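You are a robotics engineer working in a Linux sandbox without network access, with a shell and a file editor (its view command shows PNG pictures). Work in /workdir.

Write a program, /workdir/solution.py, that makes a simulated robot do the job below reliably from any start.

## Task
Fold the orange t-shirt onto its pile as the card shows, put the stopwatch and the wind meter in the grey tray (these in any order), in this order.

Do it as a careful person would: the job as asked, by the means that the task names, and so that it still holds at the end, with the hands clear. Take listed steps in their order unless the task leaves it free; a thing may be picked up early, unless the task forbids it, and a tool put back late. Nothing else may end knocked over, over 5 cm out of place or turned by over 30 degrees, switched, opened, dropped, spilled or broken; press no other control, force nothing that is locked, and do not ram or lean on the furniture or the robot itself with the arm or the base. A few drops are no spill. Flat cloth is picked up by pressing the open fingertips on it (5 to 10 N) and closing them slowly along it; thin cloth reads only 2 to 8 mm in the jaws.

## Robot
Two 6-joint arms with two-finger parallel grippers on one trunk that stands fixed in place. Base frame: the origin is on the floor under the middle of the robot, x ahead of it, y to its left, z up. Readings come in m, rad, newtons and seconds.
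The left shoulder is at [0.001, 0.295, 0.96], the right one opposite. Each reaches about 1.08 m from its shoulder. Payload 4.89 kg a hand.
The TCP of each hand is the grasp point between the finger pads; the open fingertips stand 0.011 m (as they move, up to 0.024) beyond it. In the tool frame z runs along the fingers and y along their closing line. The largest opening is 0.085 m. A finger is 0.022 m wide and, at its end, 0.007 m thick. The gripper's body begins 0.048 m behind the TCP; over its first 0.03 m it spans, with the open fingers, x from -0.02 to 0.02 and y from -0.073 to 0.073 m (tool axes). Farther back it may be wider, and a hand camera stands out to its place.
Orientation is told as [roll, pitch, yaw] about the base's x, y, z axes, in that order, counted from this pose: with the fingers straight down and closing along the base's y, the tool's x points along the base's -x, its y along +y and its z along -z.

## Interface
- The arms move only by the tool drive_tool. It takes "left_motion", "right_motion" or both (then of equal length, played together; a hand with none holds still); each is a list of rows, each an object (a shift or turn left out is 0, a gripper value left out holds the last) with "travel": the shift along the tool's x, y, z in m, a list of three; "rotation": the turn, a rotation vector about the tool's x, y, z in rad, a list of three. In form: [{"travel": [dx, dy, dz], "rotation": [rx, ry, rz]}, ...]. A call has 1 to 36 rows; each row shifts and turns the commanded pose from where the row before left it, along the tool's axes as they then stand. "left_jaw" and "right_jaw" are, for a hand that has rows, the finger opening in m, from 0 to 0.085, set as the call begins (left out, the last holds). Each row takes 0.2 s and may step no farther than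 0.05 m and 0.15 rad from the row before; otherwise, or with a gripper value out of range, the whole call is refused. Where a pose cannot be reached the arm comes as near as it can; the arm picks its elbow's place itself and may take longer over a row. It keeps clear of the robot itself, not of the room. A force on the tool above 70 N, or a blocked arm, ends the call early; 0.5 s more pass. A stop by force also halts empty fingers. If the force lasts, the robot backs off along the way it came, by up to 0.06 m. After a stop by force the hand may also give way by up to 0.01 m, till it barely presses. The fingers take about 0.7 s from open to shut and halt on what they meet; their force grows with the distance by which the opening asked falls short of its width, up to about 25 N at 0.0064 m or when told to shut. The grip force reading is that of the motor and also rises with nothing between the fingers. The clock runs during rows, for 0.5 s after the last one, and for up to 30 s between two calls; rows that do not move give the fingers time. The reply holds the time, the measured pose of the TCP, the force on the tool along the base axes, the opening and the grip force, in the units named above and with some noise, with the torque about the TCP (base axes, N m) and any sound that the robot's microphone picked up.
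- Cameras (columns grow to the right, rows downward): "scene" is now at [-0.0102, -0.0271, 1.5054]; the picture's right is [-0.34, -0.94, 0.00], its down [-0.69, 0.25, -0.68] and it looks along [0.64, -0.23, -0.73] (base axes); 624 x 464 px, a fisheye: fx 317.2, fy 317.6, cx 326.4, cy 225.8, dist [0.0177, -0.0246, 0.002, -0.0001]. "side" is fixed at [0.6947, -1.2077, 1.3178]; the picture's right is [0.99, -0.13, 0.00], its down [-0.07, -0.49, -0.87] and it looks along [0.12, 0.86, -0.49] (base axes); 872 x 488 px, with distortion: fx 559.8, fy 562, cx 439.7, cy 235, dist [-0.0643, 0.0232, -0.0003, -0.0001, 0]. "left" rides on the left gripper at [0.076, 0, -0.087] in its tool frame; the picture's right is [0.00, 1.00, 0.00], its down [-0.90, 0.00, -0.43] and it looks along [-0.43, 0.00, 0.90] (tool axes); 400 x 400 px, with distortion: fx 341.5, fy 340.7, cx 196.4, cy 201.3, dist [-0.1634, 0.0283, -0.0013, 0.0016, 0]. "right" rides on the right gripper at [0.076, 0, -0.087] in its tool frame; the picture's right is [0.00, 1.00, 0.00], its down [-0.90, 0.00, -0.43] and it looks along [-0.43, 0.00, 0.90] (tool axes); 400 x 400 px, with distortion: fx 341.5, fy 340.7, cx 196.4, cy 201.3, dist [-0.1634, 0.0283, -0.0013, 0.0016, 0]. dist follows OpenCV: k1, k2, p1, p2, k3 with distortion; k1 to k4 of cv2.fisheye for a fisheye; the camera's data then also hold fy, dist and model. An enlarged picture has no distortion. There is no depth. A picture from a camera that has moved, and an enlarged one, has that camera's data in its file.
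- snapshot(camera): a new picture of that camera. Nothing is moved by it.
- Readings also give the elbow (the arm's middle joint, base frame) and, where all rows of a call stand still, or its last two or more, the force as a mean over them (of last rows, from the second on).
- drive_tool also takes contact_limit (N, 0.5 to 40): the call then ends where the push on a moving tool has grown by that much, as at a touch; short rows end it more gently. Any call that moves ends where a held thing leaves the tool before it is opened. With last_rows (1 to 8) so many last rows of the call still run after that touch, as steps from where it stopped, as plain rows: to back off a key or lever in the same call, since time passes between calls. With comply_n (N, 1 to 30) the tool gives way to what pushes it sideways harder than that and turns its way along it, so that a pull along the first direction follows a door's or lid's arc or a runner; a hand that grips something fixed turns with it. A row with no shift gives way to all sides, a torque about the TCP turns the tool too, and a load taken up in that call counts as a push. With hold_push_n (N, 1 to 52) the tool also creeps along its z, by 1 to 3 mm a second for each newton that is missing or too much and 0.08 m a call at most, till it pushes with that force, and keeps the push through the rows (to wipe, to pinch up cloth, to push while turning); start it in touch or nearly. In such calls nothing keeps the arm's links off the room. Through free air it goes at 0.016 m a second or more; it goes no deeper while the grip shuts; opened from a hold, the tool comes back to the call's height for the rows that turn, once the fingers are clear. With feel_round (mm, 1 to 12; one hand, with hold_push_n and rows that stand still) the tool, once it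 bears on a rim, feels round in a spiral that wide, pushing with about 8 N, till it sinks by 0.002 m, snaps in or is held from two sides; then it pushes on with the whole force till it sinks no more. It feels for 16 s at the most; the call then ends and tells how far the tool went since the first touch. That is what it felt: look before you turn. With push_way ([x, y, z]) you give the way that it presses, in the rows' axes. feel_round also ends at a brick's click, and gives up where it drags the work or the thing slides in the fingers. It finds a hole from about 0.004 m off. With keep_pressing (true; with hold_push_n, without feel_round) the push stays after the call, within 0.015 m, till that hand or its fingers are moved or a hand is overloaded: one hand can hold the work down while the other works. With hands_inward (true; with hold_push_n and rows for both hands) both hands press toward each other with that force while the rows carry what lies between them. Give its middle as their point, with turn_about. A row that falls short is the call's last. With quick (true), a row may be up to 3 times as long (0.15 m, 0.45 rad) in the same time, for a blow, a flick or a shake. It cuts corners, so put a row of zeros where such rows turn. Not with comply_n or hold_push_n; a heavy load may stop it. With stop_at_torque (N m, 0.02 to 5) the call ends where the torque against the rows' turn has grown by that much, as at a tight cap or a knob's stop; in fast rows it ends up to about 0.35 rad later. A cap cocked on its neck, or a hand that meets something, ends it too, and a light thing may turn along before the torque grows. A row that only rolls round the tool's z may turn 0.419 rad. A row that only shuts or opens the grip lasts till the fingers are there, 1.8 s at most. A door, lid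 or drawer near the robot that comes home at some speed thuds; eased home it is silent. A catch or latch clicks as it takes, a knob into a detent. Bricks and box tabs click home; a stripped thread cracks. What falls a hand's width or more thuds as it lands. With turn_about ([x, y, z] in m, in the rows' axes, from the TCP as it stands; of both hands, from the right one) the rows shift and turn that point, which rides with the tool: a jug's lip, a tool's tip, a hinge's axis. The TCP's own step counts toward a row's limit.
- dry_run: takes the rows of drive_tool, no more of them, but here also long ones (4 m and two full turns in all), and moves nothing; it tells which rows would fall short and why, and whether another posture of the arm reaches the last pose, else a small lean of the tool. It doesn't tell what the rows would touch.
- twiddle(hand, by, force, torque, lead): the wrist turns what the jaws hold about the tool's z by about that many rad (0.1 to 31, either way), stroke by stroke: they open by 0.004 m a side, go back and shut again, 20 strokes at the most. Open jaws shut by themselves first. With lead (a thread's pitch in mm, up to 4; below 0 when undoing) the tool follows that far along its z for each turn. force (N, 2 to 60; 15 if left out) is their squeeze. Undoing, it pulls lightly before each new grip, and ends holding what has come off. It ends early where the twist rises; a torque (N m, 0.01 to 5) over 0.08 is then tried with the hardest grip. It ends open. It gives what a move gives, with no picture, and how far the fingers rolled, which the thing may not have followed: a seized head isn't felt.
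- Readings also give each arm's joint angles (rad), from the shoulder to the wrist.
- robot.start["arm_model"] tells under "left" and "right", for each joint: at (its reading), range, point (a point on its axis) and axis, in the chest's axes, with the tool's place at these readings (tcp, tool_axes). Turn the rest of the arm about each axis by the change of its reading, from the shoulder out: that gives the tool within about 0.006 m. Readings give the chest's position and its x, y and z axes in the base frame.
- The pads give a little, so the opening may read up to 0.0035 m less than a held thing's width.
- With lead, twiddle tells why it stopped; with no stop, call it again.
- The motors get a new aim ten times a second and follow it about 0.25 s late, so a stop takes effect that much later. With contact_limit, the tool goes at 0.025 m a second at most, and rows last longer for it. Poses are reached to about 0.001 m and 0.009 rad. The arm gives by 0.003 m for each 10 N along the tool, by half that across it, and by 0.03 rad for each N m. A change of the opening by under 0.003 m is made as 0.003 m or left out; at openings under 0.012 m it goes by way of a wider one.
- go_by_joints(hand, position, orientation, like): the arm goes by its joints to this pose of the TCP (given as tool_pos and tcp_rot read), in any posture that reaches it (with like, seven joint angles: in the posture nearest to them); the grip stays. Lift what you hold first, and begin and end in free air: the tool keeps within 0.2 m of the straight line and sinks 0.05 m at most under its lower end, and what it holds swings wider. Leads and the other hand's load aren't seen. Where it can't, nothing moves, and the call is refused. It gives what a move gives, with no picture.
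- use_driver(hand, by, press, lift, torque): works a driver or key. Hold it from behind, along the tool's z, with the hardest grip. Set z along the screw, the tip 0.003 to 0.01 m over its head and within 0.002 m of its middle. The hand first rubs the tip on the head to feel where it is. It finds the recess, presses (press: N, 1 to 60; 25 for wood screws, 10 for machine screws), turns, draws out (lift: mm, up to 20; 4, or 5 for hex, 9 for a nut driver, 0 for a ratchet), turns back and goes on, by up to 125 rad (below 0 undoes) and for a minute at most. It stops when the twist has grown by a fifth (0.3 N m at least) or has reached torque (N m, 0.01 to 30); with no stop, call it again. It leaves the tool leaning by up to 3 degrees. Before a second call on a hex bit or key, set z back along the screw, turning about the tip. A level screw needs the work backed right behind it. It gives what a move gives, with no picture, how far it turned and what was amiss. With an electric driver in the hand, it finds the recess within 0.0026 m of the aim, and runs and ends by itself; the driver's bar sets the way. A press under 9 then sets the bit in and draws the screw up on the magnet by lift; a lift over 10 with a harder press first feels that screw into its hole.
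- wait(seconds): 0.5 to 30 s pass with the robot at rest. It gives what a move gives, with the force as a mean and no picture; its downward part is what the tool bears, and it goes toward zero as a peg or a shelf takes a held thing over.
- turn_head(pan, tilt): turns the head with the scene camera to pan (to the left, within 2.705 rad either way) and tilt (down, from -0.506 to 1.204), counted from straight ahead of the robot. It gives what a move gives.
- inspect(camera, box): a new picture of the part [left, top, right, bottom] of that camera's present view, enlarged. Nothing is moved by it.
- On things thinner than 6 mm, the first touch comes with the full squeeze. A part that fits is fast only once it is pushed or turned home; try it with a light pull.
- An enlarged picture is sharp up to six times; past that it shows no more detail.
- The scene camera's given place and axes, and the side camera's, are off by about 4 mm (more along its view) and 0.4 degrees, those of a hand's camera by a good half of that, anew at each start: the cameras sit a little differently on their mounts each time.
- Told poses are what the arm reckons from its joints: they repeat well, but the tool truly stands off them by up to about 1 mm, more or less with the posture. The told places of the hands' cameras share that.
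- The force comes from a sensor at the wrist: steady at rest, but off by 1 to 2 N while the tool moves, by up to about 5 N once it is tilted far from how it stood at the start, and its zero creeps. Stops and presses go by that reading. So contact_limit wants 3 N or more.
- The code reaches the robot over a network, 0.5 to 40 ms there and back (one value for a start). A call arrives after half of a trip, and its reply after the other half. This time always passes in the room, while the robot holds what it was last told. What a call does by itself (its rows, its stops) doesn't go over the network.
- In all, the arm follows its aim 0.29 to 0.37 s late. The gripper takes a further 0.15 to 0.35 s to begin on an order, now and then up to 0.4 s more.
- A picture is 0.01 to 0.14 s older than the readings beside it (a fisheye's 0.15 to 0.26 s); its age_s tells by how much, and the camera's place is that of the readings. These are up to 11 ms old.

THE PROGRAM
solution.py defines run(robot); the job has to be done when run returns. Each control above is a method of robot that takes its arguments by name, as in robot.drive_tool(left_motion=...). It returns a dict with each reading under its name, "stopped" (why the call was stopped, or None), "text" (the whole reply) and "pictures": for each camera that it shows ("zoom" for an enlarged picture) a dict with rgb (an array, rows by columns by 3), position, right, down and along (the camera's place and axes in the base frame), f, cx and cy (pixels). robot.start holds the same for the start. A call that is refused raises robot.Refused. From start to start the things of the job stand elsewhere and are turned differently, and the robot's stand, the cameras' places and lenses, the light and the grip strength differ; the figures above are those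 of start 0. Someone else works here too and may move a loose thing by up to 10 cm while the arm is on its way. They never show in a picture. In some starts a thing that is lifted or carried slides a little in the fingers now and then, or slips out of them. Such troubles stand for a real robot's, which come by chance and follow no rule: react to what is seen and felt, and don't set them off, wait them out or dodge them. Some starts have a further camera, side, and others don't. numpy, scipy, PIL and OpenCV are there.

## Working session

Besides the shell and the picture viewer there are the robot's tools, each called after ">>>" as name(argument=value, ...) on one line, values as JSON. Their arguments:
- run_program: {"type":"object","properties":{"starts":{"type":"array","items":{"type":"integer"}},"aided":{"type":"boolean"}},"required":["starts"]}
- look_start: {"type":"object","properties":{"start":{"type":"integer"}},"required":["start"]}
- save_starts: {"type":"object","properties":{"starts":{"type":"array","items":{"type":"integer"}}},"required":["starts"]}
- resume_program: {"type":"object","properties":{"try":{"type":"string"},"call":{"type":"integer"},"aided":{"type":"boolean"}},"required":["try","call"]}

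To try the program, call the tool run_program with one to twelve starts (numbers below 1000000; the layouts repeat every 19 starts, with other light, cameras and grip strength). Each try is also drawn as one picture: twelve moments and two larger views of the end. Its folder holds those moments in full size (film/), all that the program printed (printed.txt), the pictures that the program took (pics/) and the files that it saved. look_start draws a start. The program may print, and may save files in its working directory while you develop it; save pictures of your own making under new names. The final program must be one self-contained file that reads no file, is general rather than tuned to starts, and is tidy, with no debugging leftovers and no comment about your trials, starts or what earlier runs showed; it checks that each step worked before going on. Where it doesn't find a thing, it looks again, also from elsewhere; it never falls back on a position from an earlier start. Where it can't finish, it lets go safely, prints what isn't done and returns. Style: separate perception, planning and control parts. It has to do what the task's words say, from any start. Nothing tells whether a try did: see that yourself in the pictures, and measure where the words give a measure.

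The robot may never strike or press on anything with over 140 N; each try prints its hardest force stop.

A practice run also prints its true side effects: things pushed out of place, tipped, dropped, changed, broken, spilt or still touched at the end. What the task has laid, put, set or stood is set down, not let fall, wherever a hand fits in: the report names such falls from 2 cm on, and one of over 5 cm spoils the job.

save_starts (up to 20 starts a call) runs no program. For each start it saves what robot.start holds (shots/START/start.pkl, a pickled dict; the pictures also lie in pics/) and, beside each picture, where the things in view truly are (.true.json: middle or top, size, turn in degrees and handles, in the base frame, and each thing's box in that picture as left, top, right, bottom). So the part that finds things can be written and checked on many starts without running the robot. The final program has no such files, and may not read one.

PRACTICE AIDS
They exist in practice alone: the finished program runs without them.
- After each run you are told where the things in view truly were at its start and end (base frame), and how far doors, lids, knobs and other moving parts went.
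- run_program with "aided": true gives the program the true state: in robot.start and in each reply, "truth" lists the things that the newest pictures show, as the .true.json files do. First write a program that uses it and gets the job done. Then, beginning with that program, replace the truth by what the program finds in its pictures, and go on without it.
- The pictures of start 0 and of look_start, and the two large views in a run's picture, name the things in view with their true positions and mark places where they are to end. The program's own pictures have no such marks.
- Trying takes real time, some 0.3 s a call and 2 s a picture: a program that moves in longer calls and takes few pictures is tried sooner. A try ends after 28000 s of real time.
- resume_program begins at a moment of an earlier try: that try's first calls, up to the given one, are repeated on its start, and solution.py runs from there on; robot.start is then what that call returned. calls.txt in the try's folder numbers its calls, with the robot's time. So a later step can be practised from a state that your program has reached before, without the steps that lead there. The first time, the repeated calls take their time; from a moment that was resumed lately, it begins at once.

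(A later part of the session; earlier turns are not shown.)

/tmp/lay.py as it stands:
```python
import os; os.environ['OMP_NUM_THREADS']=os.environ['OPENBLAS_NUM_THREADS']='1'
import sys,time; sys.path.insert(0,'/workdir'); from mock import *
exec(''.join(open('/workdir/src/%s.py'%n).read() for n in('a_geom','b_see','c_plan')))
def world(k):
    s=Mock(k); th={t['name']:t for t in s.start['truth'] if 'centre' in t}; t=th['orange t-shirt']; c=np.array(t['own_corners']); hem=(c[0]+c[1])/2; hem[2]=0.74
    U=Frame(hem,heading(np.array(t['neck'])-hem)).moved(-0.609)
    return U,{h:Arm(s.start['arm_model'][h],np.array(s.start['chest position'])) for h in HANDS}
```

```bash
cd /workdir && ls && wc -l src/*.py && cat src/c_plan.py
```

```text
__pycache__
dump.py
ed.py
exp
final.py
kin.py
lay.py
lib.py
lib2.py
lib3.py
mk.sh
mock.py
mock2.py
mock3.py
mock4.py
old
per.py
pics
rect.py
reg
reg.py
rep.sh
runs
search.py
sheet.py
shots
solution.py
src
start0
t.py
t2.py
tp.py
  230 src/a_geom.py
  277 src/b_see.py
  549 src/c_plan.py
  296 src/d_ctrl.py
  274 src/e_job.py
    1 src/keys.py
   84 src/z_dev.py
 1711 total

# --------------------------------------------------------------------------
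# Planning
# --------------------------------------------------------------------------

ARM_GAP = 0.035
PINCH_PITCH = 0.44               # the most that a pinching hand may be tipped
FOLD_WIDTH = 0.194
Z_OVERRUN = 0.025                # how far past the far fold line the hands go when they lay the Z
CROSS_FOLD = -0.015              # the cross fold's place, from the strip's middle toward the collar
TOP_HALF = 0.255                 # from the cross fold to the collar
CROSS_INSET = 0.045              # the cross fold is pinched this far in from the edges, to take the flaps along
HEM_PINCH, TOP_PINCH = -0.223, 0.187      # where a side's fold line is pinched, from the shirt's middle
SIDE_OPENING, CROSS_OPENING = 0.036, 0.06
PILE_OUTLINE = 0.225             # the length of a square pile as fit_box measures it
PILE_CREEP = 0.035               # the share of a pushed pile's way and turn by which the shirt on it goes farther
PILE_RADIUS = 0.26               # the tightest curve along which the pile follows a push
PILE_SPIN = 0.022                # how far off its middle the pile is pushed to turn by 1 rad in a metre


class Track:
    """The way of one hand's fingertips, with the tilts wanted and how much each matters."""

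    def __init__(self, tips, line, lean=0.0, pitch=0.0, firm_lean=0.5, firm_pitch=0.3, steady=(1.5, 1.5)):
        self.tips, self.steady = np.array(tips, float), steady
        count = len(self.tips)
        self.line = np.broadcast_to(line, (count, 3)).copy()
        self.want = np.array([np.broadcast_to(v, count) for v in (lean, pitch)], float)
        self.firm = np.array([np.broadcast_to(v, count) for v in (firm_lean, firm_pitch)], float)


class Plan:
    """Poses for each hand at each key of a motion."""

    def __init__(self, tracks, axes, flips, tilts, cost, slack):
        self.tips = {h: tracks[h].tips for h in tracks}
        self.axes, self.flips, self.tilts, self.cost, self.slack = axes, flips, tilts, cost, slack
        self.easy = slack > -0.002 and cost < 4
        self.first = None

    def poses(self, start, stop=None, opening=0.0):
        return {h: [tip_pose(*key, opening) for key in zip(self.tips[h][start:stop], self.axes[h][start:stop])]
                for h in self.tips}


def fit_tilts(arms, tracks, flips, floor, pinches, steps, start=1.0):
    """Tilt the hands as little as will keep them in reach, off the table and apart.

    The search begins at the tilts `start`, or at that share of those wanted.
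    The first `pinches` keys are pinches. With two of them, the hands are
    taken to come one after the other, so they may overlap at key 0.
    """
    hands = list(tracks)
    want = np.array([tracks[h].want for h in hands])
    firm = np.array([tracks[h].firm for h in hands])
    steady = np.array([tracks[h].steady for h in hands])[..., None]

    def evaluate(x):
        tilts = x.reshape(x.shape[:-1] + want.shape)
        axes, states, slack = {}, {}, []
        for i, h in enumerate(hands):
            lean, pitch = tilts[..., i, 0, :], tilts[..., i, 1, :]
            axes[h] = grip_frame(tracks[h].line, lean, pitch, flips[h])
            state = states[h] = arms[h].solve(tracks[h].tips - TIP * axes[h][..., 2], axes[h])
            slack += [state["reach"] - 0.012, state["room"], lowest(state) - floor,
                      0.1 * (arms[h].roll_limit - np.abs(np.unwrap(state["roll"]))),
                      0.1 * (1.25 - np.abs(state["swing"])),
                      0.1 * (PINCH_PITCH - np.abs(pitch[..., :pinches]))]
        if len(hands) == 2:
            slack.append((gap(*states.values()) - ARM_GAP)[..., max(pinches - 1, 0):])
        return tilts - want, axes, np.concatenate(slack, -1)

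    def residuals(x):
        off, _, slack = evaluate(x)
        shape = x.shape[:-1] + (-1,)
        return np.concatenate([300 * np.minimum(slack, 0), (firm * off).reshape(shape),
                               (steady * np.diff(off)).reshape(shape)], -1)

    def jacobian(x):
        values = residuals(np.vstack([x, x + 1e-4 * np.eye(len(x))]))
        return (values[1:] - values[0]).T / 1e-4

    x = least_squares(residuals, start * want.ravel() if np.isscalar(start) else start, jacobian, max_nfev=steps, ftol=2e-3).x
    _, axes, slack = evaluate(x)
    return Plan(tracks, axes, flips, x, 0.5 * (residuals(x) ** 2).sum(), slack.min())


def best_plan(arms, choices, floor, pinches=2, like=None):
    """The cheapest plan among several sets of tracks, each hand turned either way round; or an easy one `like` another.

    A choice is (tracks, first). With two hands, key 0 is the pinch of the hand
    `first` and key 1 that of the other, for which the first may lean aside.
    """
    def fit(tracks, first, flips, start):
        plan = fit_tilts(arms, tracks, flips, floor, pinches, 40, start)
        plan.first = first
        return plan

    plans = [fit(tracks, first, like.flips, like.tilts) for tracks, first in choices if like and first == like.first]
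    if plans and plans[0].easy:
        return plans[0]
    trials = []
    for tracks, first in choices:
        usable = []
        for h, track in tracks.items():
            alone = [fit_tilts(arms, {h: track}, {h: flip}, floor, pinches, 8) for flip in (1, -1)]
            least = min(plan.cost for plan in alone)
            usable.append([plan.flips[h] for plan in alone if plan.cost < 2 * least + 1])
        for flips in itertools.product(*usable):
            flips = dict(zip(tracks, flips))
            trials.append((fit_tilts(arms, tracks, flips, floor, pinches, 6).cost, tracks, first, flips))
    trials.sort(key=lambda trial: trial[0])
    for start in (1.0, 0.5):
        plans += [fit(*trial[1:], start) for trial in trials[:3]]
        if any(plan.easy for plan in plans):
            break
    return min(plans, key=lambda plan: plan.cost)


def after_pinch(tracks, first):
    """Prefix the tracks with the key at which the hand `first` pinches alone."""
    out = {}
    for h, track in tracks.items():
        keys = np.r_[0, np.arange(len(track.tips))]
        out[h] = Track(track.tips[keys], track.line[keys], *track.want[:, keys], *track.firm[:, keys])
        out[h].want[0, :2] = 0
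        out[h].firm[0, :2] = 20, (0.6 if h == first else 20)
    return out, first


def reach_along(arm, start, way, limit):
    """How far from `start` along the level `way` the hand stays within `limit` of its shoulder."""
    offset = flat(start - arm.base)
    return np.sqrt(max(limit**2 - (offset @ left_of(way)) ** 2, 0)) - offset @ way


def lift_and_lay(hands, start, goal, span, way, lift, lay):
    """Tracks for two hands that hold a fold line: lift it, carry it and lay it down.

    `start` and `goal` stand midway between the hands and point to the second
    one. `lift` has rows of (share of the carry, height); `lay` has rows of
    (place, height, lean, firmness), the place counted toward the goal's side `way`.
    """
    progress, rise = np.array(lift, float).T
    place, height, lean, firm = np.array(lay, float).T
    laid = goal.origin + np.outer(way * place, goal.left) + np.outer(height, UP)
    lifted = start.origin + np.outer(progress, flat(laid[0] - start.origin)) + np.outer(rise, UP)
    lines = direction(start.angle + np.r_[progress, np.ones(len(lay))] * wrap(goal.angle - start.angle))
    lean, firm = np.r_[0 * rise, -way * lean], np.r_[0.3 + 0 * rise, firm]
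    return {h: Track(np.vstack([lifted, laid]) + sign * span / 2 * lines, lines, lean, 0, firm, 0.25)
            for h, sign in zip(hands, (-1, 1))}


def sides_in_tracks(arms, shirt, strip, side, hem_hand):
    """Lift the shirt by one side's fold line and lay it down in a Z, both sides folded to its back.

    `shirt` and `strip` are the shirt's frames before and after; `side` is 1 for
    its left fold line as seen from the hem, -1 for its right.
    """
    top_hand = other(hem_hand)
    low = HEM_PINCH
    high = min(TOP_PINCH + 0.02, reach_along(arms[top_hand], shirt.at(0, side * FOLD_WIDTH / 2), shirt.ahead, 1.012))
    start, goal = (frame.moved((low + high) / 2, side * FOLD_WIDTH / 2) for frame in (shirt, strip))
    lift = [(0, 0), (0, 0.06), (0.03, 0.15), (0.2, 0.26), (0.45, 0.35), (0.7, 0.39)]
    turn = -FOLD_WIDTH - Z_OVERRUN
    lay = [(0.0, 0.39, 0, 0.4), (-0.035, 0.36, 0, 0.4), (-0.13, 0.275, 0, 0.4), (turn, 0.222, 0, 0.4),
           (turn, 0.197, 0, 0.4), (-0.15, 0.147, 0.15, 0.4), (-0.09, 0.087, 0.3, 0.4), (-0.04, 0.04, 0.45, 0.4),
           (-0.01, 0.014, 0.5, 0.4), (0.025, 0.016, 0.5, 0.4), (0.03, 0.11, 0.3, 0.2)]
    return lift_and_lay((hem_hand, top_hand), start, goal, high - low, side, lift, lay)


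def halve_tracks(strip, pile, edges, span, depth):
    """Lift the strip by its cross fold till both halves hang, and lay them on the pile, the hem half underneath.

    `strip` is a frame at the strip's middle; `edges` are the hands for its
    right and left edge. The fold lies `depth` deep in the fingers.
    """
    fold, goal = strip.moved(CROSS_FOLD), Frame(pile.at(-0.113, 0, SIZES[PILE][2]), pile.angle)
    hang = TOP_HALF - depth
    top = SIZES[PILE][2] + hang + 0.04
    keys = [(fold, 0, 0, 0.3), (fold, 0.05, 0, 0.3), (fold.moved(-0.02), 0.2, 0, 0.3)]
    keys += [(fold.moved(-0.02).toward(goal.moved(TOP_HALF), share), top, 0, 0.3) for share in (0, 0.35, 0.7, 1)]
    lay = [(hang, hang, 0.1, 0.3), (0.8 * hang, 0.86 * hang, 0.25, 0.3), (0.5 * hang, 0.58 * hang, 0.5, 0.3),
           (0.06, 0.075, 0.7, 0.4), (0.02, 0.035, 0.9, 0.5), (0.0, 0.016, 1.0, 0.7),
           (-0.035 - depth, 0.024, 1.0, 0.7), (-0.045 - depth, 0.1, 0.7, 0.2)]
    keys += [(goal.moved(ahead + depth), *rest) for ahead, *rest in lay]
    frames, heights, lean, firm = zip(*keys)
    return {h: Track([f.at(0, sign * span / 2, z) for f, z in zip(frames, heights)], [f.left for f in frames],
                     -np.array(lean), 0, firm, 0.25) for h, sign in zip(edges, (-1, 1))}


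def plan_sides_in(arms, shirt, strip, side, hem_hand, like=None):
    tracks = sides_in_tracks(arms, shirt, strip, side, hem_hand)
    return best_plan(arms, [after_pinch(tracks, hem_hand)], shirt.origin[2] + 0.01, like=like)


def plan_halving(arms, strip, width, pile, edges, like=None):
    tracks = halve_tracks(strip, pile, edges, width - 2 * CROSS_INSET, (CROSS_OPENING - SIDE_OPENING) / 2)
    return best_plan(arms, [after_pinch(tracks, first) for first in HANDS], strip.origin[2] + 0.015, like=like)


def strain(arm, points, limit):
    """How awkward points are for an arm: 0 well within its reach, 1 at the inner or at the outer `limit`."""
    far = distance(np.array(points), arm.base)
    return max(0, (far.max() - limit) / 0.07 + 1, (0.42 - far.min()) / 0.07)


def handiest(arms, points):
    """The hand for which the points are least awkward."""
    return min(HANDS, key=lambda h: strain(arms[h], points, 0.7) + 5 * strain(arms[h], points, 1.0))


def slide_way(start, goal):
    """The frames through which the pile is slid: straight out of its place first, and only then turning."""
    out = start.moved(np.clip(start.local(goal.origin)[0] / 2, -0.09, 0))
    return [start] + [out.toward(goal, share) for share in np.linspace(0, 1, 7)]


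Layout = collections.namedtuple("Layout", "strip side hem_hand pile edges sides_in halving", defaults=(None, None))


def layouts(arms, shirt, home, clearance):
    """Places for the strip and for the pile at which both hands can work on them, the easiest first.

    `clearance` tells how much free table there is round points.
    """
    def uncrossed(hands, way):
        """Whether the second hand can stand along `way` from the first without the arms crossing."""
        return way @ unit(arms[hands[1]].base - arms[hands[0]].base) > -0.15

    length, strips, piles = SIZES[SHIRT][0], [], []
    turns = np.radians(np.arange(-90, 91, 7.5))
    starts = {(side, hem): [strain(arms[h], [shirt.at(place, side * FOLD_WIDTH / 2)], 1.03)
                            for h, place in ((hem, HEM_PINCH), (other(hem), TOP_PINCH))] for side in (1, -1) for hem in HANDS}
    for turn, ahead, left in itertools.product(turns, np.arange(0, 0.13, 0.015), np.arange(-0.42, 0.43, 0.035)):
        strip = shirt.moved(ahead - length / 2, left, turn).moved(length / 2)
        room = clearance(strip.grid(length, FOLD_WIDTH))
        if room.min() < -0.02:
            continue
        for (side, hem), edges in itertools.product(starts, (HANDS, HANDS[::-1])):
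            if max(starts[side, hem]) < 1 and uncrossed((hem, other(hem)), strip.ahead) and uncrossed(edges, strip.left):
                across = side * np.array([[FOLD_WIDTH / 2], [-FOLD_WIDTH / 2 - Z_OVERRUN]])
                strains = [strain(arms[h], strip.at(place, across), 1.085)
                           for h, place in ((hem, HEM_PINCH), (other(hem), TOP_PINCH))]
                strains += [strain(arms[h], [strip.at(CROSS_FOLD, y)], 1.0) for h, y in zip(edges, (-0.05, 0.05))]
                if max(strains) < 1:
                    cost = np.square(starts[side, hem] + strains).sum() + np.sqrt(abs(turn)) + 2 * abs(left) + 5 * ahead
                    strips.append((cost + 8 * np.mean(room < 0.015), strip, side, hem, edges))
    for turn, ahead, left in itertools.product(turns[::2], np.arange(0, 0.33, 0.015), np.arange(-0.39, 0.4, 0.03)):
        pile = home.moved(-ahead, left, turn)
        if pile.local(home.origin)[0] < 0:       # it cannot be pushed home backward
            continue
        for edges in (HANDS, HANDS[::-1]):
            strains = [strain(arms[h], pile.at(np.array([[-0.22], [0.136]]), y), 1.095) for h, y in zip(edges, (-0.05, 0.05))]
            if max(strains) < 1 and uncrossed(edges, pile.left) and clearance(pile.grid(0.17, 0.15)).min() > 0:
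                cost = 2 * np.square(strains).sum() + 2 * abs(turn) + 4 * abs(left) + ahead
                piles.append((cost + 10 * np.mean(clearance(pile.grid(*SIZES[PILE][:2])) < 0), pile, edges))
    strips, piles = (sorted(options, key=lambda option: option[0])[:1500] for options in (strips, piles))
    swept = [np.vstack([f.grid(*SIZES[PILE][:2]) for f in slide_way(home, pile)[::2] + [pile]]) for _, pile, _ in piles]
    pairs = [(a[0] + b[0], i, j) for i, a in enumerate(strips) for j, b in enumerate(piles) if a[4] == b[2]]
    for _, i, j in sorted(pairs):
        (_, strip, side, hem, edges), pile = strips[i], piles[j][1]
        if strip.outside(swept[j], length, FOLD_WIDTH).min() > 0.04:
            yield Layout(strip, side, hem, pile, edges)


def choose_layout(arms, shirt, home, clearance):
< truncated lines 309-311 >
... shirt, home, clearance):
        first, second = layout[:3], layout[3:5]
        if first not in sides and second not in halves:
            sides[first] = plan_sides_in(arms, shirt, *first)
        if second not in halves and sides[first].easy:
            halves[second] = plan_halving(arms, layout.strip, FOLD_WIDTH, *second)
            if halves[second].easy:
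                return layout._replace(sides_in=sides[first], halving=halves[second])
        if len(sides) + len(halves) > 40:
            break
    raise Trouble("there is no place where both hands can fold the shirt")


def half_span(name):
    return np.hypot(*SIZES[name][:2]) / 2


def elbow_room(points, shirt, home, layout):
    """How far points lie outside the room that the folding takes."""
    lanes = [shirt.toward(layout.strip, share).outside(points, SIZES[SHIRT][0], FOLD_WIDTH) - 0.05
             for share in np.linspace(0, 1, 5)]
    lanes += [frame.outside(points, *SIZES[PILE][:2]) - 0.18 for frame in slide_way(home, layout.pile)]
    return np.min(lanes, 0)


def free_spot(view, free, passable, start, size, arms):
    """The nearest place in easy reach of one of the arms, with `size` of free table round it and a straight way to it."""
    easy = np.any([np.abs(distance(view.points, arm.base) - 0.65) < 0.21 for arm in arms], 0)
    spots = view.points[(view.space(free) > size) & easy]
    spots = spots[np.argsort(distance(spots, start.origin))]
    lines = start.origin + (spots - start.origin)[:, None] * np.linspace(0, 1, 30)[:, None]
    way = view.space(passable)
    clear = way[view.cells(lines)].min(-1) > min(size, way[view.cells(start.origin)]) - 0.02
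    if clear.any():
        return Frame([*spots[clear][0][:2], start.origin[2]], start.angle)


def pushed(wall, offset, length):
    """Shift (ahead, left) and turn of the pile in its own frame when it is pushed by `length`.

    The push goes at the angle `wall` from its ahead, and `offset` to the left of its middle.
    """
    turn = -length * offset / PILE_SPIN
    chord = length * np.sinc(turn / 2 / np.pi)
    return chord * np.cos(wall + turn / 2), chord * np.sin(wall + turn / 2), turn


def lining_up_pushes(pile, home, clearance):
    """The best push against each wall, the best first: what it gains, its wall, its offset and the pile's way.

    They bring the pile square and in line behind its home, and never nearer to what it might hit.
    """
    offsets, lengths = np.linspace(-1, 1, 53) * PILE_SPIN / PILE_RADIUS, np.arange(0, 0.4, 0.002)
    body = Frame([0, 0, 0], 0).grid(*SIZES[PILE][:2], 5)
    margin = 0.07 if abs(wrap(pile.angle - home.angle)) > 0.4 else 0.04      # room for the fingers in later pushes
    found = []
    for wall in (0, np.pi / 2, -np.pi / 2):
        ahead, left, turn = (a[..., None] for a in pushed(wall, offsets[:, None], lengths))
        middle, way = pile.at(ahead, left), direction(pile.angle + turn)
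        room = clearance(middle[..., None, :] + body[:, :1] * way + body[:, 1:2] * left_of(way))
        crowded = np.maximum(margin - room, 0).sum(-1)
        barred = np.maximum.accumulate(crowded > np.minimum.accumulate(crowded, -1) + 0.02, -1)
        x, y = np.moveaxis(home.local(middle), -1, 0)
        twist = wrap(pile.angle + turn[..., 0] - home.angle)
        x, y = x + PILE_RADIUS * (1 - np.cos(twist)), y - PILE_RADIUS * np.sin(twist)      # once it has been turned square
        misses = 0.3 * np.maximum(np.abs(twist), 0.03) + np.abs(y) + 4 * np.maximum(x + 0.04, 0)
        i, j = np.unravel_index((misses + 10 * barred + 0.01 * lengths).argmin(), misses.shape)
        steps = [pile.moved(*pushed(wall, offsets[i], length)) for length in np.linspace(0, lengths[j], 8)]
        found.append((misses[0, 0] - misses[i, j], wall, offsets[i], steps))
    return sorted(found, key=lambda push: -push[0])


def plan_push(arms, hand, wall, offset, way):
    """The narrow sides of the open fingers come down behind a wall of the pile and push it along its way."""
    frames = [f.moved(turn=wall) for f in way]
    back, aside, low = -(SIZES[PILE][wall != 0] + FINGER_WIDTH) / 2, np.clip(offset, -0.045, 0.045), 0.0055
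    tips = [frames[0].at(back - 0.025, aside, height) for height in (0.03, low)] + [f.at(back, aside, low) for f in frames]
    tips += [frames[-1].at(back - 0.02, aside, low + 0.005), frames[-1].at(back - 0.025, aside, 0.1)]
    track = Track(tips, [f.ahead for f in frames[:1] * 2 + frames + frames[-1:] * 2], 0, 0.22, 30, 3)
    return fit_tilts(arms, {hand: track}, {hand: 1}, way[0].origin[2] + 0.008, 0, 40)


def next_push(arms, hand, pile, home, clearance):
    """The plan of the next push toward home, and where it leaves the pile; None if no push would help.

    A push from behind may slant and turn a little; till that will do, the pile is lined up.
    """
    (ahead, left), turn = pile.local(home.origin), wrap(home.angle - pile.angle)
    slant = 0.17 * max(ahead, 0)
    if abs(left) > slant + 0.016 or abs(turn) > 0.15:
        for gain, wall, offset, way in lining_up_pushes(pile, home, clearance):
            plan = plan_push(arms, hand, wall, offset, way)
            landing = Frame(plan.tips[hand][0], pile.angle + wall).grid(0.03, 0.11)
            if gain > 0.015 and plan.slack > -0.004 and clearance(landing).min() > 0:
                return plan, way[-1]
    if ahead > 0.012 and abs(turn) < 0.4:
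        bend = np.clip(turn / ahead, -2.5, 2.5)
        goal = pile.moved(ahead, np.clip(left, -slant, slant), bend * ahead)
        return plan_push(arms, hand, 0, -bend * PILE_SPIN, [pile.toward(goal, share) for share in np.linspace(0, 1, 5)]), goal


def plan_pressing(arms, hand, way):
    """The open fingertips stand level on the pile's top at each frame of the way."""
    tips = [f.at(0, 0, SIZES[PILE][2]) for f in way]
    choices = [({hand: Track(tips, direction([f.angle + turn for f in way]), 0, 0, 30, 0.4)}, hand) for turn in (0, np.pi / 2)]
    return best_plan(arms, choices, way[0].origin[2] + 0.01, len(way))


def grips(name, start, goal, pile):
    """Ways to hold a thing, each a frame between the fingers at the start and one at the goal.

    The tray is held by a wall away from the pile, the wind meter across its
    body and the stopwatch across its case, beside the buttons.
    """
    if name == TRAY:
        ends = start, goal.facing(start.angle, np.pi / 2)
        pairs = [[f.moved(turn=k * np.pi / 2).moved(0, (SIZES[TRAY][0] - TRAY_WALL) / 2) for f in ends] for k in range(4)]
        return sorted(pairs, key=lambda pair: -min(pile.outside(f.origin, *SIZES[PILE][:2]) for f in pair))[:3]
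    starts = [start.moved(turn=turn) for turn in ((0,) if name == WIND_METER else (0, 0.3, -0.3))]
    return [(grip, goal.facing(grip.angle, np.pi)) for grip in starts]


def plan_carry(arms, hand, name, start, goal, pile):
    """A level way to the goal, round the near side of the pile, with the handiest grip and a steady tilt."""
    choices = []
    for first, last in grips(name, start, goal, pile):
        way = [first.toward(last, share) for share in np.linspace(0, 1, 3 + int(distance(first.origin, last.origin) / 0.05))]
        tips = np.array([f.origin for f in way])
        for _ in range(0 if name == TRAY else 30):
            tips[1:-1] -= 0.01 * (pile.outside(tips[1:-1], *SIZES[PILE][:2]) < 0.085)[:, None] * pile.ahead
        choices.append(({hand: Track(tips, [f.ahead for f in way], 0, 0, 1.0, 0.4, (30, 30))}, hand))
    return best_plan(arms, choices, start.origin[2], 0)


def carry_heights(points, things):
    """How high a small thing is carried at each point: just off the table, and just over the things it passes."""
    heights = [(frame.outside(points, *SIZES[name][:2]) < 0.15) * (SIZES[name][2] + 0.011) for name, frame in things.items()]
    return np.max(heights, 0, initial=0.014)


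def in_tray(tray, name, frame):
    """Whether the thing named lies within the tray's walls."""
    length, width = SIZES[name][:2] if name == WIND_METER else 0.7 * np.array(SIZES[name][:2])
    return np.abs(tray.local(frame.grid(length, width, 2))).max() < SIZES[TRAY][0] / 2 - TRAY_WALL + 0.003


def stowed_beside(tray, wind_meter, stopwatch):
    """Whether the stopwatch lies in the tray, and not on the wind meter."""
    return in_tray(tray, STOPWATCH, stopwatch) and wind_meter.outside(stopwatch.origin, *SIZES[WIND_METER][:2]) > 0.018


def wind_meter_place(tray, stopwatch):
    """The wind meter lies along the wall farthest from the stopwatch, with just room for a finger."""
    return tray.facing(heading(stopwatch.origin - tray.origin) + np.pi / 2, np.pi / 2).moved(0, 0.029)


def stopwatch_place(tray, wind_meter):
    """The roomiest place beside the wind meter, and the room that the stopwatch leaves there."""
    spots = tray.grid(0.08, 0.08, 41)
    room = np.minimum(SIZES[TRAY][0] / 2 - TRAY_WALL - np.abs(tray.local(spots)).max(-1),
                      wind_meter.outside(spots, *SIZES[WIND_METER][:2]))
    best = np.argmax(room - 0.2 * distance(spots, tray.origin))
    return Frame(spots[best], wind_meter.angle + np.pi / 2), room[best] - SIZES[STOPWATCH][0] / 2


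def subdivide(start, keys, step, turn):
    """Equally long lists of poses, one for each hand, with small steps between them."""
    poses, now = {h: [] for h in keys}, dict(start)
    for targets in zip(*keys.values()):
        goal = dict(zip(keys, targets))
        spin = {h: Rotation.from_matrix(now[h][1].T @ goal[h][1]).as_rotvec() for h in keys}
        size = max(max(np.linalg.norm(goal[h][0] - now[h][0]) / step, np.linalg.norm(spin[h]) / turn) for h in keys)
        count = max(1, int(np.ceil(size)))
        for h in keys:
            for share in np.arange(1, count + 1) / count:
                poses[h].append((now[h][0] + share * (goal[h][0] - now[h][0]),
                                 now[h][1] @ Rotation.from_rotvec(share * spin[h]).as_matrix()))
        now = goal
    return poses


def rest_pose(arm):
    """A pose high up and out to the side, clear of the work and of the head's view."""
    outward = direction(1.2 * np.sign(arm.base[1]))
    return arm.base + 0.42 * outward + 0.2 * UP, grip_frame(outward)


def drawn_back(pose, level):
    """The pose drawn back along the fingers till it is no lower than about `level`."""
    return shifted(pose, pose[1][:, 2] * max(level - pose[0][2], 0) / min(pose[1][2, 2], -0.7))


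def swung_out(arm, pose):
    """The pose turned about the shoulder, away from the other arm."""
    turn = Rotation.from_rotvec(0.35 * np.sign(arm.base[1]) * UP).as_matrix()
    return arm.base + turn @ (pose[0] - arm.base), turn @ pose[1]


def glide(arm, start, goal, level):
    """Poses from start to goal: straight, but round the shoulder, above `level`, the wrist turning the way it can."""
    def split(axes):
        axis = np.cross(-UP, axes[:, 2])
        swing = axis / max(np.linalg.norm(axis), 1e-9) * np.arccos(np.clip(-axes[2, 2], -1, 1))
        return swing, heading(-Rotation.from_rotvec(-swing).apply(axes[:, 0]))

    share = np.linspace(0, 1, 11)[:, None]
    ends = np.array([start[0], drawn_back(goal, level)[0]])
    (near, far), (first, last) = distance(ends, arm.base), heading(ends - arm.base)
    sweep, along = np.clip(abs(last - first), 1e-3, 3), share[:, 0]
    out = np.sin(sweep) / (np.sin((1 - along) * sweep) / near + np.sin(along * sweep) / far)
    out, angle = np.maximum(out, min(near, far, 0.45)), first + along * (last - first)
    height = np.interp(along, [0, 1], np.maximum(ends[:, 2], level))
    (swing0, twist0), (swing1, twist1) = split(start[1]), split(goal[1])
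    swings = Rotation.from_rotvec(swing0 + share * (swing1 - swing0))
    options = []
    for extra in (0, -2 * np.pi, 2 * np.pi):
        twists = Rotation.from_rotvec((twist0 + share * (wrap(twist1 - twist0) + extra)) * UP)
        axes = (swings * twists).as_matrix() @ TOOL_DOWN
        points = flat(arm.base) + out[:, None] * direction(angle) + np.outer(height, UP)
        for _ in range(3):
            state = arm.solve(points, axes)
            points -= np.maximum(0.008 - state["reach"], 0)[:, None] * direction(angle)
            points += np.maximum(-state["room"], 0)[:, None] * (direction(angle) + UP)
        options.append((np.abs(np.unwrap(state["roll"])).max(), points, axes))
    _, points, axes = min(options, key=lambda option: option[0])
    return list(zip(points, axes)) + [goal]


def free_ways(arms, now, goals, rests, level):
    """Ways to `goals` on which the arms keep apart: together, in turn, from outside or by way of their `rests`."""
    def schedule(stages):
        ways, at = {h: [] for h in HANDS}, dict(now)
        for stage in stages:
            moves = {h: glide(arms[h], at[h], pose, level) for h, pose in stage.items()}
            count = len(next(iter(moves.values())))
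            for h in HANDS:
                ways[h] += moves.get(h, [at[h]] * count)
            at.update(stage)
        dense = subdivide(now, ways, 0.04, 0.2)
        states = [arms[h].solve(*map(np.array, zip(*dense[h]))) for h in HANDS]
        moving = {h: ways[h] for h in HANDS if any(h in stage for stage in stages)}
        return gap(*states).min(), moving

    orders = [[goals]]
    if len(goals) == 2:
        orders += [[{h: goals[h]}, {other(h): goals[other(h)]}] for h in HANDS]
        orders += [[{h: rests[h]}, {other(h): goals[other(h)]}, {h: goals[h]}] for h in HANDS]
    outside = {h: swung_out(arms[h], drawn_back(goals[h], level)) for h in goals}
    orders += [[outside, goals], [{h: rests[h] for h in goals}, outside, goals]]
    clear = min(ARM_GAP - 0.006, gap(*(arms[h].solve(*now[h]) for h in HANDS)) - 0.003)
    best = (0.018, None)
    for order in orders:
        least, ways = schedule(order)
        if least >= clear:
            return ways
        best = max(best, (least, ways), key=lambda option: option[0])
    return best[1]


def view_pose(arm, state, centre, height, along=None):
    """A pose from which the hand's camera sees `centre` from `height` above, clear of the fingers.

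    With `along`, the picture's rows run that way. It is given after a measure of how awkward it is.
    """
    out = heading(centre - arm.base)
    if along is None:
        yaws = out + np.radians(np.arange(-90, 91, 15))
    else:
        yaws = heading(along) + np.radians([-100, -90, -80, 80, 90, 100])
    yaw, lean, pitch = (a.ravel() for a in np.meshgrid(yaws, *[np.radians(np.arange(-45, 46, 5))] * 2))
    axes = grip_frame(direction(yaw), lean, pitch)
    sight = axes @ unit([-0.28, 0, 0.96])
    points = centre + sight * height / sight[:, 2:] - axes @ CAMERA_PLACE
    solved = arm.solve(points, axes)
    cost = (np.arccos(-sight[:, 2]) + 0.04 * np.abs(solved["roll"] - state["roll"])
            + 50 * np.maximum(0.02 - np.minimum(solved["reach"], solved["room"]), 0)
            + 10 * np.maximum(np.abs(solved["roll"]) - arm.roll_limit, 0))
    best = np.argmin(cost)
    return cost[best], (points[best], axes[best])
```

```bash
cd /workdir && cat src/e_job.py
```

```text
# --------------------------------------------------------------------------
# The job
# --------------------------------------------------------------------------

class Job:
    """The steps of the job, each checked before the next."""

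    def __init__(self, robot):
        self.hands = Hands(robot)
        self.eyes = Eyes(self.hands)
        self.arms = self.hands.arms
        self.at = {}             # where each thing on the table was last seen
        self.homes = {}          # where the things belong that are moved aside for the folding
        self.table_top = False   # the cells of the map that are known to be table
        self.doubted = None      # where the tray was last thought to have gone from
        self.packet = 0.0        # how far the folded shirt raises the pile's outline
        self.undone = ["folding the t-shirt onto its pile", "putting the wind meter in the tray",
                       "putting the stopwatch in the tray"]

    def do(self):
        self.look_over()
        layout = choose_layout(self.arms, self.at[SHIRT], self.at[PILE], self.clearance(self.at))
        self.make_room(layout)
        strip, width = self.fold_sides(layout)
        self.fold_onto_pile(self.fetch_pile(layout, strip, width))
        self.undone.pop(0)
        self.put_back()
        self.stow()
        self.hands.rest()

    def give_up(self, trouble):
        """Let go, tidy up as far as can be and tell what is left."""
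        print("Stopped because", trouble)
        for step in (self.hands.let_go, self.put_back, self.hands.rest):
            try:
                step()
            except (Trouble, self.hands.robot.Refused) as further:
                print("While tidying up:", further)
        print("Not done:", "; ".join(self.undone + [f"putting the {name} back" for name in self.homes]))

    def places(self, names):
        return {name: self.at[name] for name in names if name in self.at}

    def see(self, name, hand=None):
        self.at[name] = self.eyes.locate(name, self.at.get(name), hand, self.packet * (name == PILE))
        return self.at[name]

    def free(self, movable):
        """The cells of the map that are bare table, or will be once the things `movable` are gone."""
        view = self.eyes.map
        self.table_top = self.table_top | view.bare() | footprints(view.points, self.at, 0.018)
        staying = footprints(view.points, self.places(set(SIZES) - set(movable)), 0.02)
        return view.morph(self.table_top, cv2.MORPH_CLOSE, 0.025) & ~staying

    def clearance(self, movable, overhang=0.0):
        """A function that tells how far points lie inside such table, or within `overhang` beyond its edge."""
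        view, free = self.eyes.map, self.free(movable)
        depth = np.minimum(view.depth(free | view.before(self.free(SIZES))), view.depth(free) + overhang)
        return lambda points: depth[view.cells(points)]

    def spot(self, start, size, hands, allowed, passable):
        """The nearest free spot for the hands among the cells `allowed`, with a way to it over the things `passable`."""
        for _ in range(5):
            place = free_spot(self.eyes.map, self.free(()) & allowed, self.free(passable), start, size,
                              [self.arms[h] for h in hands])
            if place:
                return place
            if not self.eyes.explore(self.at[TRAY].origin):
                break
        raise Trouble("there is no free place on the table")

    def look_over(self):
        """Find all the things, and the table's height."""
        self.hands.follow({h: [shifted(self.hands.pose(h), max(self.hands.table + 0.39 - self.hands.pose(h)[0][2], 0) * UP)]
                           for h in HANDS})
        self.eyes.survey()
        for name in (SHIRT, STOPWATCH, WIND_METER, PILE, TRAY):
            self.see(name)
        spot = self.spot(self.at[TRAY], 0.07, HANDS, True, self.at).origin
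        self.hands.touch_table(handiest(self.arms, [spot]), spot)
        self.at = {name: Frame([*f.origin[:2], self.hands.table], f.angle) for name, f in self.at.items()}

    def make_room(self, layout):
        """Move aside what stands in the way of the folding."""
        needed = self.at[SHIRT], self.at[PILE], layout
        allowed = elbow_room(self.eyes.map.points, *needed) > 0
        for name in (TRAY, WIND_METER, STOPWATCH):
            place = self.at[name].origin
            if elbow_room(place, *needed) < half_span(name):
                hands = [h for h in HANDS if distance(place, self.arms[h].base) < 0.95] or [handiest(self.arms, [place])]
                size, passable = (half_span(name), [TRAY]) if name == TRAY else (half_span(name) + 0.02, self.at)
                spot = self.spot(self.at[name], size, hands, allowed, passable)
                self.move(name, spot, 0.025)

    def fold_sides(self, layout):
        """Fold both sides and sleeves to the shirt's back; gives the strip's frame and width."""
        shirt = self.see(SHIRT)
        for _ in range(3):
            plan = plan_sides_in(self.arms, shirt, layout.strip, layout.side, layout.hem_hand, layout.sides_in)
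            if plan.slack < -0.008:
                raise Trouble("the shirt lies out of reach")
            self.hands.pinch_both(plan, SIDE_OPENING, SIZES[SHIRT][2])
            self.hands.lay_cloth(plan, [(8, 0.04, 2), (12, 0.03, 0), (16, 0.025, 0)], 0.018)
            self.at.pop(SHIRT, None)
            view = self.eyes.look(SHIRT, layout.strip.origin, along=layout.strip.ahead, raised=0.004)
            strip, length, width, excess = measure_fold(view, layout.strip.angle)
            strip.origin[2] = self.hands.table
            if abs(length - SIZES[SHIRT][0]) < 0.04 and abs(width - 0.2) < 0.025 and excess < 0.025:
                return strip, width
            shirt = strip.moved(0, layout.side * ((width - FOLD_WIDTH) / 2 - 0.006))
        raise Trouble("the shirt's sides do not stay folded in")

    def fetch_pile(self, layout, strip, width):
        """Slide the pile to where both hands reach it; gives the plan for laying the shirt on it there."""
        hand = handiest(self.arms, [self.at[PILE].origin])
        pile = self.homes[PILE] = self.see(PILE, hand)
        creep, twist = PILE_CREEP * distance(pile.origin, layout.pile.origin), PILE_CREEP * wrap(pile.angle - layout.pile.angle)
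        for _ in range(3):
            self.at[PILE] = Frame(pile.toward(layout.pile, 1.03).origin, layout.pile.angle + twist)
            self.hands.slide(hand, plan_pressing(self.arms, hand, slide_way(pile, self.at[PILE])))
            pile = self.see(PILE, hand)
            length = measure_fold(self.eyes.look(PILE, pile.origin, hand), pile.angle)[1]
            shear = max(length - PILE_OUTLINE, 0)        # how far the top shirt has slid on the one under it
            plan = plan_halving(self.arms, strip, width, pile.moved(-shear / 2 - creep, 0, -twist), layout.edges, layout.halving)
            if plan.slack > -0.006 and distance(pile.origin, layout.pile.origin) < 0.04:
                return plan
        raise Trouble("the pile does not come within reach of both hands")

    def fold_onto_pile(self, plan):
        """Fold the strip in half, hem underneath, onto the pile; pat it flat over the sleeves and measure it."""
        self.hands.pinch_both(plan, CROSS_OPENING, 2 * SIZES[SHIRT][2])
        self.hands.lay_cloth(plan, [(3, 0.025, 0), (8, 0.035, 3), (14, 0.025, 0)], 0.024)
        self.packet, pile = 0.017, self.at[PILE]
        hand = handiest(self.arms, [pile.origin])
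        self.hands.pat(hand, plan_pressing(self.arms, hand, [pile.moved(0.03, left) for left in (0.042, -0.042)]))
        frame, length, width, excess = measure_fold(self.eyes.look(PILE, pile.origin, hand, raised=self.packet), pile.angle)
        if max(length - SIZES[PILE][0], width - SIZES[PILE][1]) > 0.04 or excess > 0.025:
            raise Trouble(f"the shirt lies untidily on the pile, {length:.2f} by {width:.2f} m")

    def put_back(self):
        """Bring the pile and the tray back to where they stood."""
        if PILE in self.homes:
            self.push_pile(self.homes[PILE])
            del self.homes[PILE]
        if TRAY in self.homes:
            self.move(TRAY, self.homes[TRAY], 0.015)
            del self.homes[TRAY]

    def push_pile(self, home):
        """Push the pile home by its walls, so that nothing presses on the shirt."""
        hand = handiest(self.arms, [home.origin])
        for _ in range(10):
            push = next_push(self.arms, hand, self.at[PILE], home, self.clearance([PILE], 0.08))
            if push is None:
                break
            plan, self.at[PILE] = push
            self.hands.push(hand, plan)
            self.see(PILE, hand)
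        if distance(self.at[PILE].origin, home.origin) > 0.04 or abs(wrap(self.at[PILE].angle - home.angle)) > 0.3:
            raise Trouble("the pile does not go back to its place")

    def move(self, name, goal, tolerance):
        """Carry a thing to a place on the table."""
        hand = handiest(self.arms, [self.at[name].origin, goal.origin])
        for _ in range(6):
            if distance(self.see(name, hand).origin, goal.origin) < tolerance:
                return
            if name == TRAY:
                self.homes.setdefault(TRAY, self.at[TRAY])
            self.carry(name, goal, hand)
        raise Trouble(f"the {name} could not be moved")

    def stow(self):
        """Put the wind meter in the tray, and the stopwatch beside it."""
        for _ in range(14):
            hand = handiest(self.arms, [self.at[name].origin for name in (TRAY, WIND_METER, STOPWATCH)])
            tray, wind_meter = self.see(TRAY, hand), self.see(WIND_METER, hand)
            beside, spare = stopwatch_place(tray, wind_meter)
            if in_tray(tray, WIND_METER, wind_meter) and (spare > 0.001 or stowed_beside(tray, wind_meter, self.at[STOPWATCH])):
                self.undone = ["putting the stopwatch in the tray"]
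                if stowed_beside(tray, wind_meter, self.see(STOPWATCH, hand)):
                    self.undone = []
                    return
                name, goal = STOPWATCH, beside
            else:
                name, goal = WIND_METER, wind_meter_place(tray, self.at[STOPWATCH])
            self.bring(name, goal)
        raise Trouble(f"the {name} does not get into the tray")

    def bring(self, name, goal):
        """One try at taking a thing into the tray or, if no hand reaches both well, at bringing it nearer."""
        thing = self.at[name]
        hand = handiest(self.arms, [thing.origin, goal.origin])
        if distance(goal.origin, self.arms[hand].base) > 1.02:
            hand = other(hand)
        if distance(thing.origin, self.arms[hand].base) < 0.93:
            self.carry(name, goal, hand, self.at[TRAY])
        else:
            spot = self.spot(thing, half_span(name) + 0.02, [hand], True, self.at)
            self.carry(name, spot, handiest(self.arms, [thing.origin, spot.origin]))

    def ground(self, point):
        """How far above the table a small thing lies at this point."""
        return TRAY_FLOOR * footprints(point, self.places((SHIRT, TRAY)), 0.0)

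    def approach(self, name, goal, hand, width):
        """Hover over a thing and follow it if it has moved; gives the plan and the poses for carrying it."""
        for _ in range(3):
            start = self.at[name]
            plan = plan_carry(self.arms, hand, name, start, goal, self.at[PILE])
            if plan.slack < -0.008:
                raise Trouble(f"the {name} lies out of reach")
            tips = plan.tips[hand] + (0.012 if name == TRAY else 0.003) * UP
            poses = [standing(tip, axes, width) for tip, axes in zip(tips, plan.axes[hand])]
            self.hands.travel({hand: shifted(poses[0], -0.11 * poses[0][1][:, 2])})
            if name == TRAY:
                return plan, poses
            seen = find(name, self.eyes.view_of(name, start.origin, self.eyes.snapshot(hand), self.ground(start.origin)))
            if seen is None:
                break
            if distance(seen.origin, start.origin) < 0.006:
                return plan, poses
            self.at[name] = Frame([*seen.origin[:2], self.hands.table], seen.angle)
        return None, None

    def carry(self, name, goal, hand, tray=None):
        """One try at taking a thing to `goal`, low over the table; the caller looks where it has ended.

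        If it cannot be set down there, or the `tray` for it has gone, it is taken back.
        """
        hands, width = self.hands, TRAY_WALL if name == TRAY else SIZES[name][1]
        plan, poses = self.approach(name, goal, hand, width)
        if plan is None:
            return
        first, last = (shifted(poses[k], self.ground(plan.tips[hand][k]) * (name != TRAY) * UP) for k in (0, -1))
        if not hands.take(hand, first, width, width + 0.026):
            return
        opening = 0.03 if name == TRAY else width + 0.006
        things = self.places({TRAY, STOPWATCH, WIND_METER} - {name})
        heights = np.full(len(poses), 0.006) if name == TRAY else carry_heights(plan.tips[hand], things)
        way = [shifted(pose, height * UP) for pose, height in zip(poses, heights)]
        if hands.follow({hand: way}, 0.03, rest=1) and hands.holds(hand):
            last = self.aim(name, hand, last, heights[-1], tray) if tray else last
            if last and hands.lower(hand, last):
                self.at[name] = goal
                hands.release(hand, opening)
                return
            if hands.holds(hand):
                hands.follow({hand: way[::-1]}, 0.03)
        if hands.holds(hand):
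            hands.feel(hand, shifted(hands.pose(hand), -0.06 * UP))
        offset = flat(self.at[name].origin - plan.tips[hand][0])
        self.at[name] = Frame([*(hands.tip(hand) + offset)[:2], hands.table], self.at[name].angle)
        hands.release(hand, opening)

    def aim(self, name, hand, pose, height, tray):
        """The pose for setting a thing down, allowing for how it lies in the fingers; None if the tray has gone."""
        grip, picture = Frame(self.hands.tip(hand), heading(left_of(pose[1][:, 1]))), self.eyes.snapshot(hand)
        confirmed = self.doubted and distance(self.doubted.origin, tray.origin) < 0.01
        if not confirmed and tray_has_gone(self.eyes.view_of(TRAY, tray.origin, picture), tray):
            self.doubted = tray
            return None
        underside = self.eyes.view_of(name, grip.origin, picture, height - SIZES[name][2])
        return shifted(pose, -place_in_hand(underside, name, grip) * grip.ahead)


def run(robot):
    job = Job(robot)
    try:
        job.do()
    except (Trouble, robot.Refused) as trouble:
        job.give_up(trouble)
```

```bash
cd /workdir && cat /tmp/pu.py; echo -------; cat /tmp/pu2.py; echo ------; cat mk.sh
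```

```text
import os; os.chdir('/workdir'); __name__='x'
exec(open('lay.py').read())
def state(run):
    J,U=setup(run); J.free(()); pics=pickle.load(open(run+'/pics.pkl','rb')); L=open(run+'/log.txt').read()
    J.eyes.map=TopView([0.55,0,0.745],1.35,0.005,pics[:3]); home=J.at[PILE]
    L1=L.split('\nPUSH')[0]; k=sum(l.startswith('travel<picture_of') for l in L1.splitlines())
    n=[i for i,p in enumerate(pics)]
    calls=[l.split()[3] for l in open(run+'/calls.txt')]; nd=len(re.findall(r'^\w+<',L1,re.M)); d=0; s=0
    for c in calls:
        d+=c=='drive_tool'
        if d>nd: break
        s+=c=='snapshot'
    for p in pics[3:s]: J.eyes.map.add(p)
    for l in L1.splitlines():
        m=re.match(r'FOUND ([a-z -]+) (\[.*?\])',l)
        if m:
            u,v,a=ast.literal_eval(m[2]); f=U.moved(u,v,np.radians(a)); f.origin[2]=0.74; J.at[m[1]]=f
    J.at.pop(SHIRT); return J,U,home
def draw(J,U,c,frames=()):
    a,b=np.meshgrid(np.arange(1.3,0.4,-0.0025),np.arange(1.0,-0.6,-0.0025),indexing='ij'); P=U.at(a[...,None],b[...,None])
    im=J.eyes.map.rgb[J.eyes.map.cells(P)]*220; d=c(P); im[d<0]*=[1,0.55,0.55]; im[np.abs(d-0.04)<0.002]=[0,160,0]
    im=im.clip(0,255).astype('u1')[...,::-1].copy()
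    for f in frames:
        q=U.local(np.array([f.at(x*.122,y*.1075) for x,y in((-1,-1),(-1,1),(1,1),(1,-1))])); cv2.polylines(im,[np.stack([(1.0-q[:,1])/.0025,(1.3-q[:,0])/.0025],-1).astype('i4')],True,(255,0,0),1)
    return im
-------
import sys; ARG=sys.argv[1:]
exec(open('/tmp/pu.py').read())
pp=plan_push; LAST={}
def plan_push(arms,hand,wall,offset,way):
    p=pp(arms,hand,wall,offset,way); p.info=(wall,offset,way); return p
ims=[]
for r in ARG:
    J,U,home=state('runs/'+r); c=J.clearance([PILE],0.08); P0=J.at[PILE]; rng=np.random.default_rng(1); c0=J.clearance([PILE],0.3)
    for t in range(10):
        true=P0.moved(*(rng.normal(size=3)*[0.012,0.012,0.06])*(t>0)); est=true.moved(*rng.normal(size=3)*[0.003,0.003,0.03]); o=[]; fr=[true]; worst=1
        for k in range(10):
            push=next_push(J.arms,'left',est,home,c)
            if push is None: break
            wall,off,way=push[0].info; share=1 if rng.random()>0.15 else rng.random(); g=way[max(1,round(share*(len(way)-1)))]
            e=est.local(true.origin); L=distance(g.origin,est.origin)
            lag=(0.19*np.clip(off/0.045,-1,1)*min(L/0.1,1) if wall==0 else 0.035)+0.02*rng.normal()
            sh=np.array([0,e[1]]) if wall==0 else np.array([e[0],0])
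            true=g.moved(*(sh+0.004*rng.normal(size=2)),lag); est=true.moved(*rng.normal(size=3)*[0.005,0.005,0.05]); fr.append(true)
            worst=min(worst,c0(true.grid(0.23,0.2)).min())
            o.append('w%d%s'%(round(wall/1.57),fu(U,true)))
        ok=distance(true.origin,home.origin)<0.035 and abs(wrap(true.angle-home.angle))<0.25
        print(r,'OK ' if ok else 'BAD',fu(U,fr[0]),' '.join(o).replace(', ',','),'clear %.3f'%worst,flush=True)
        if t==0: ims.append(draw(J,U,c,fr))
cv2.imwrite('/tmp/a_%s.png'%ARG[0],np.vstack(ims))
------
cd /workdir; cat src/a_geom.py src/b_see.py src/c_plan.py src/d_ctrl.py src/e_job.py > final.py
if [ "$1" = final ]; then cp final.py solution.py; else cat final.py src/z_dev.py $1 > solution.py; fi
```

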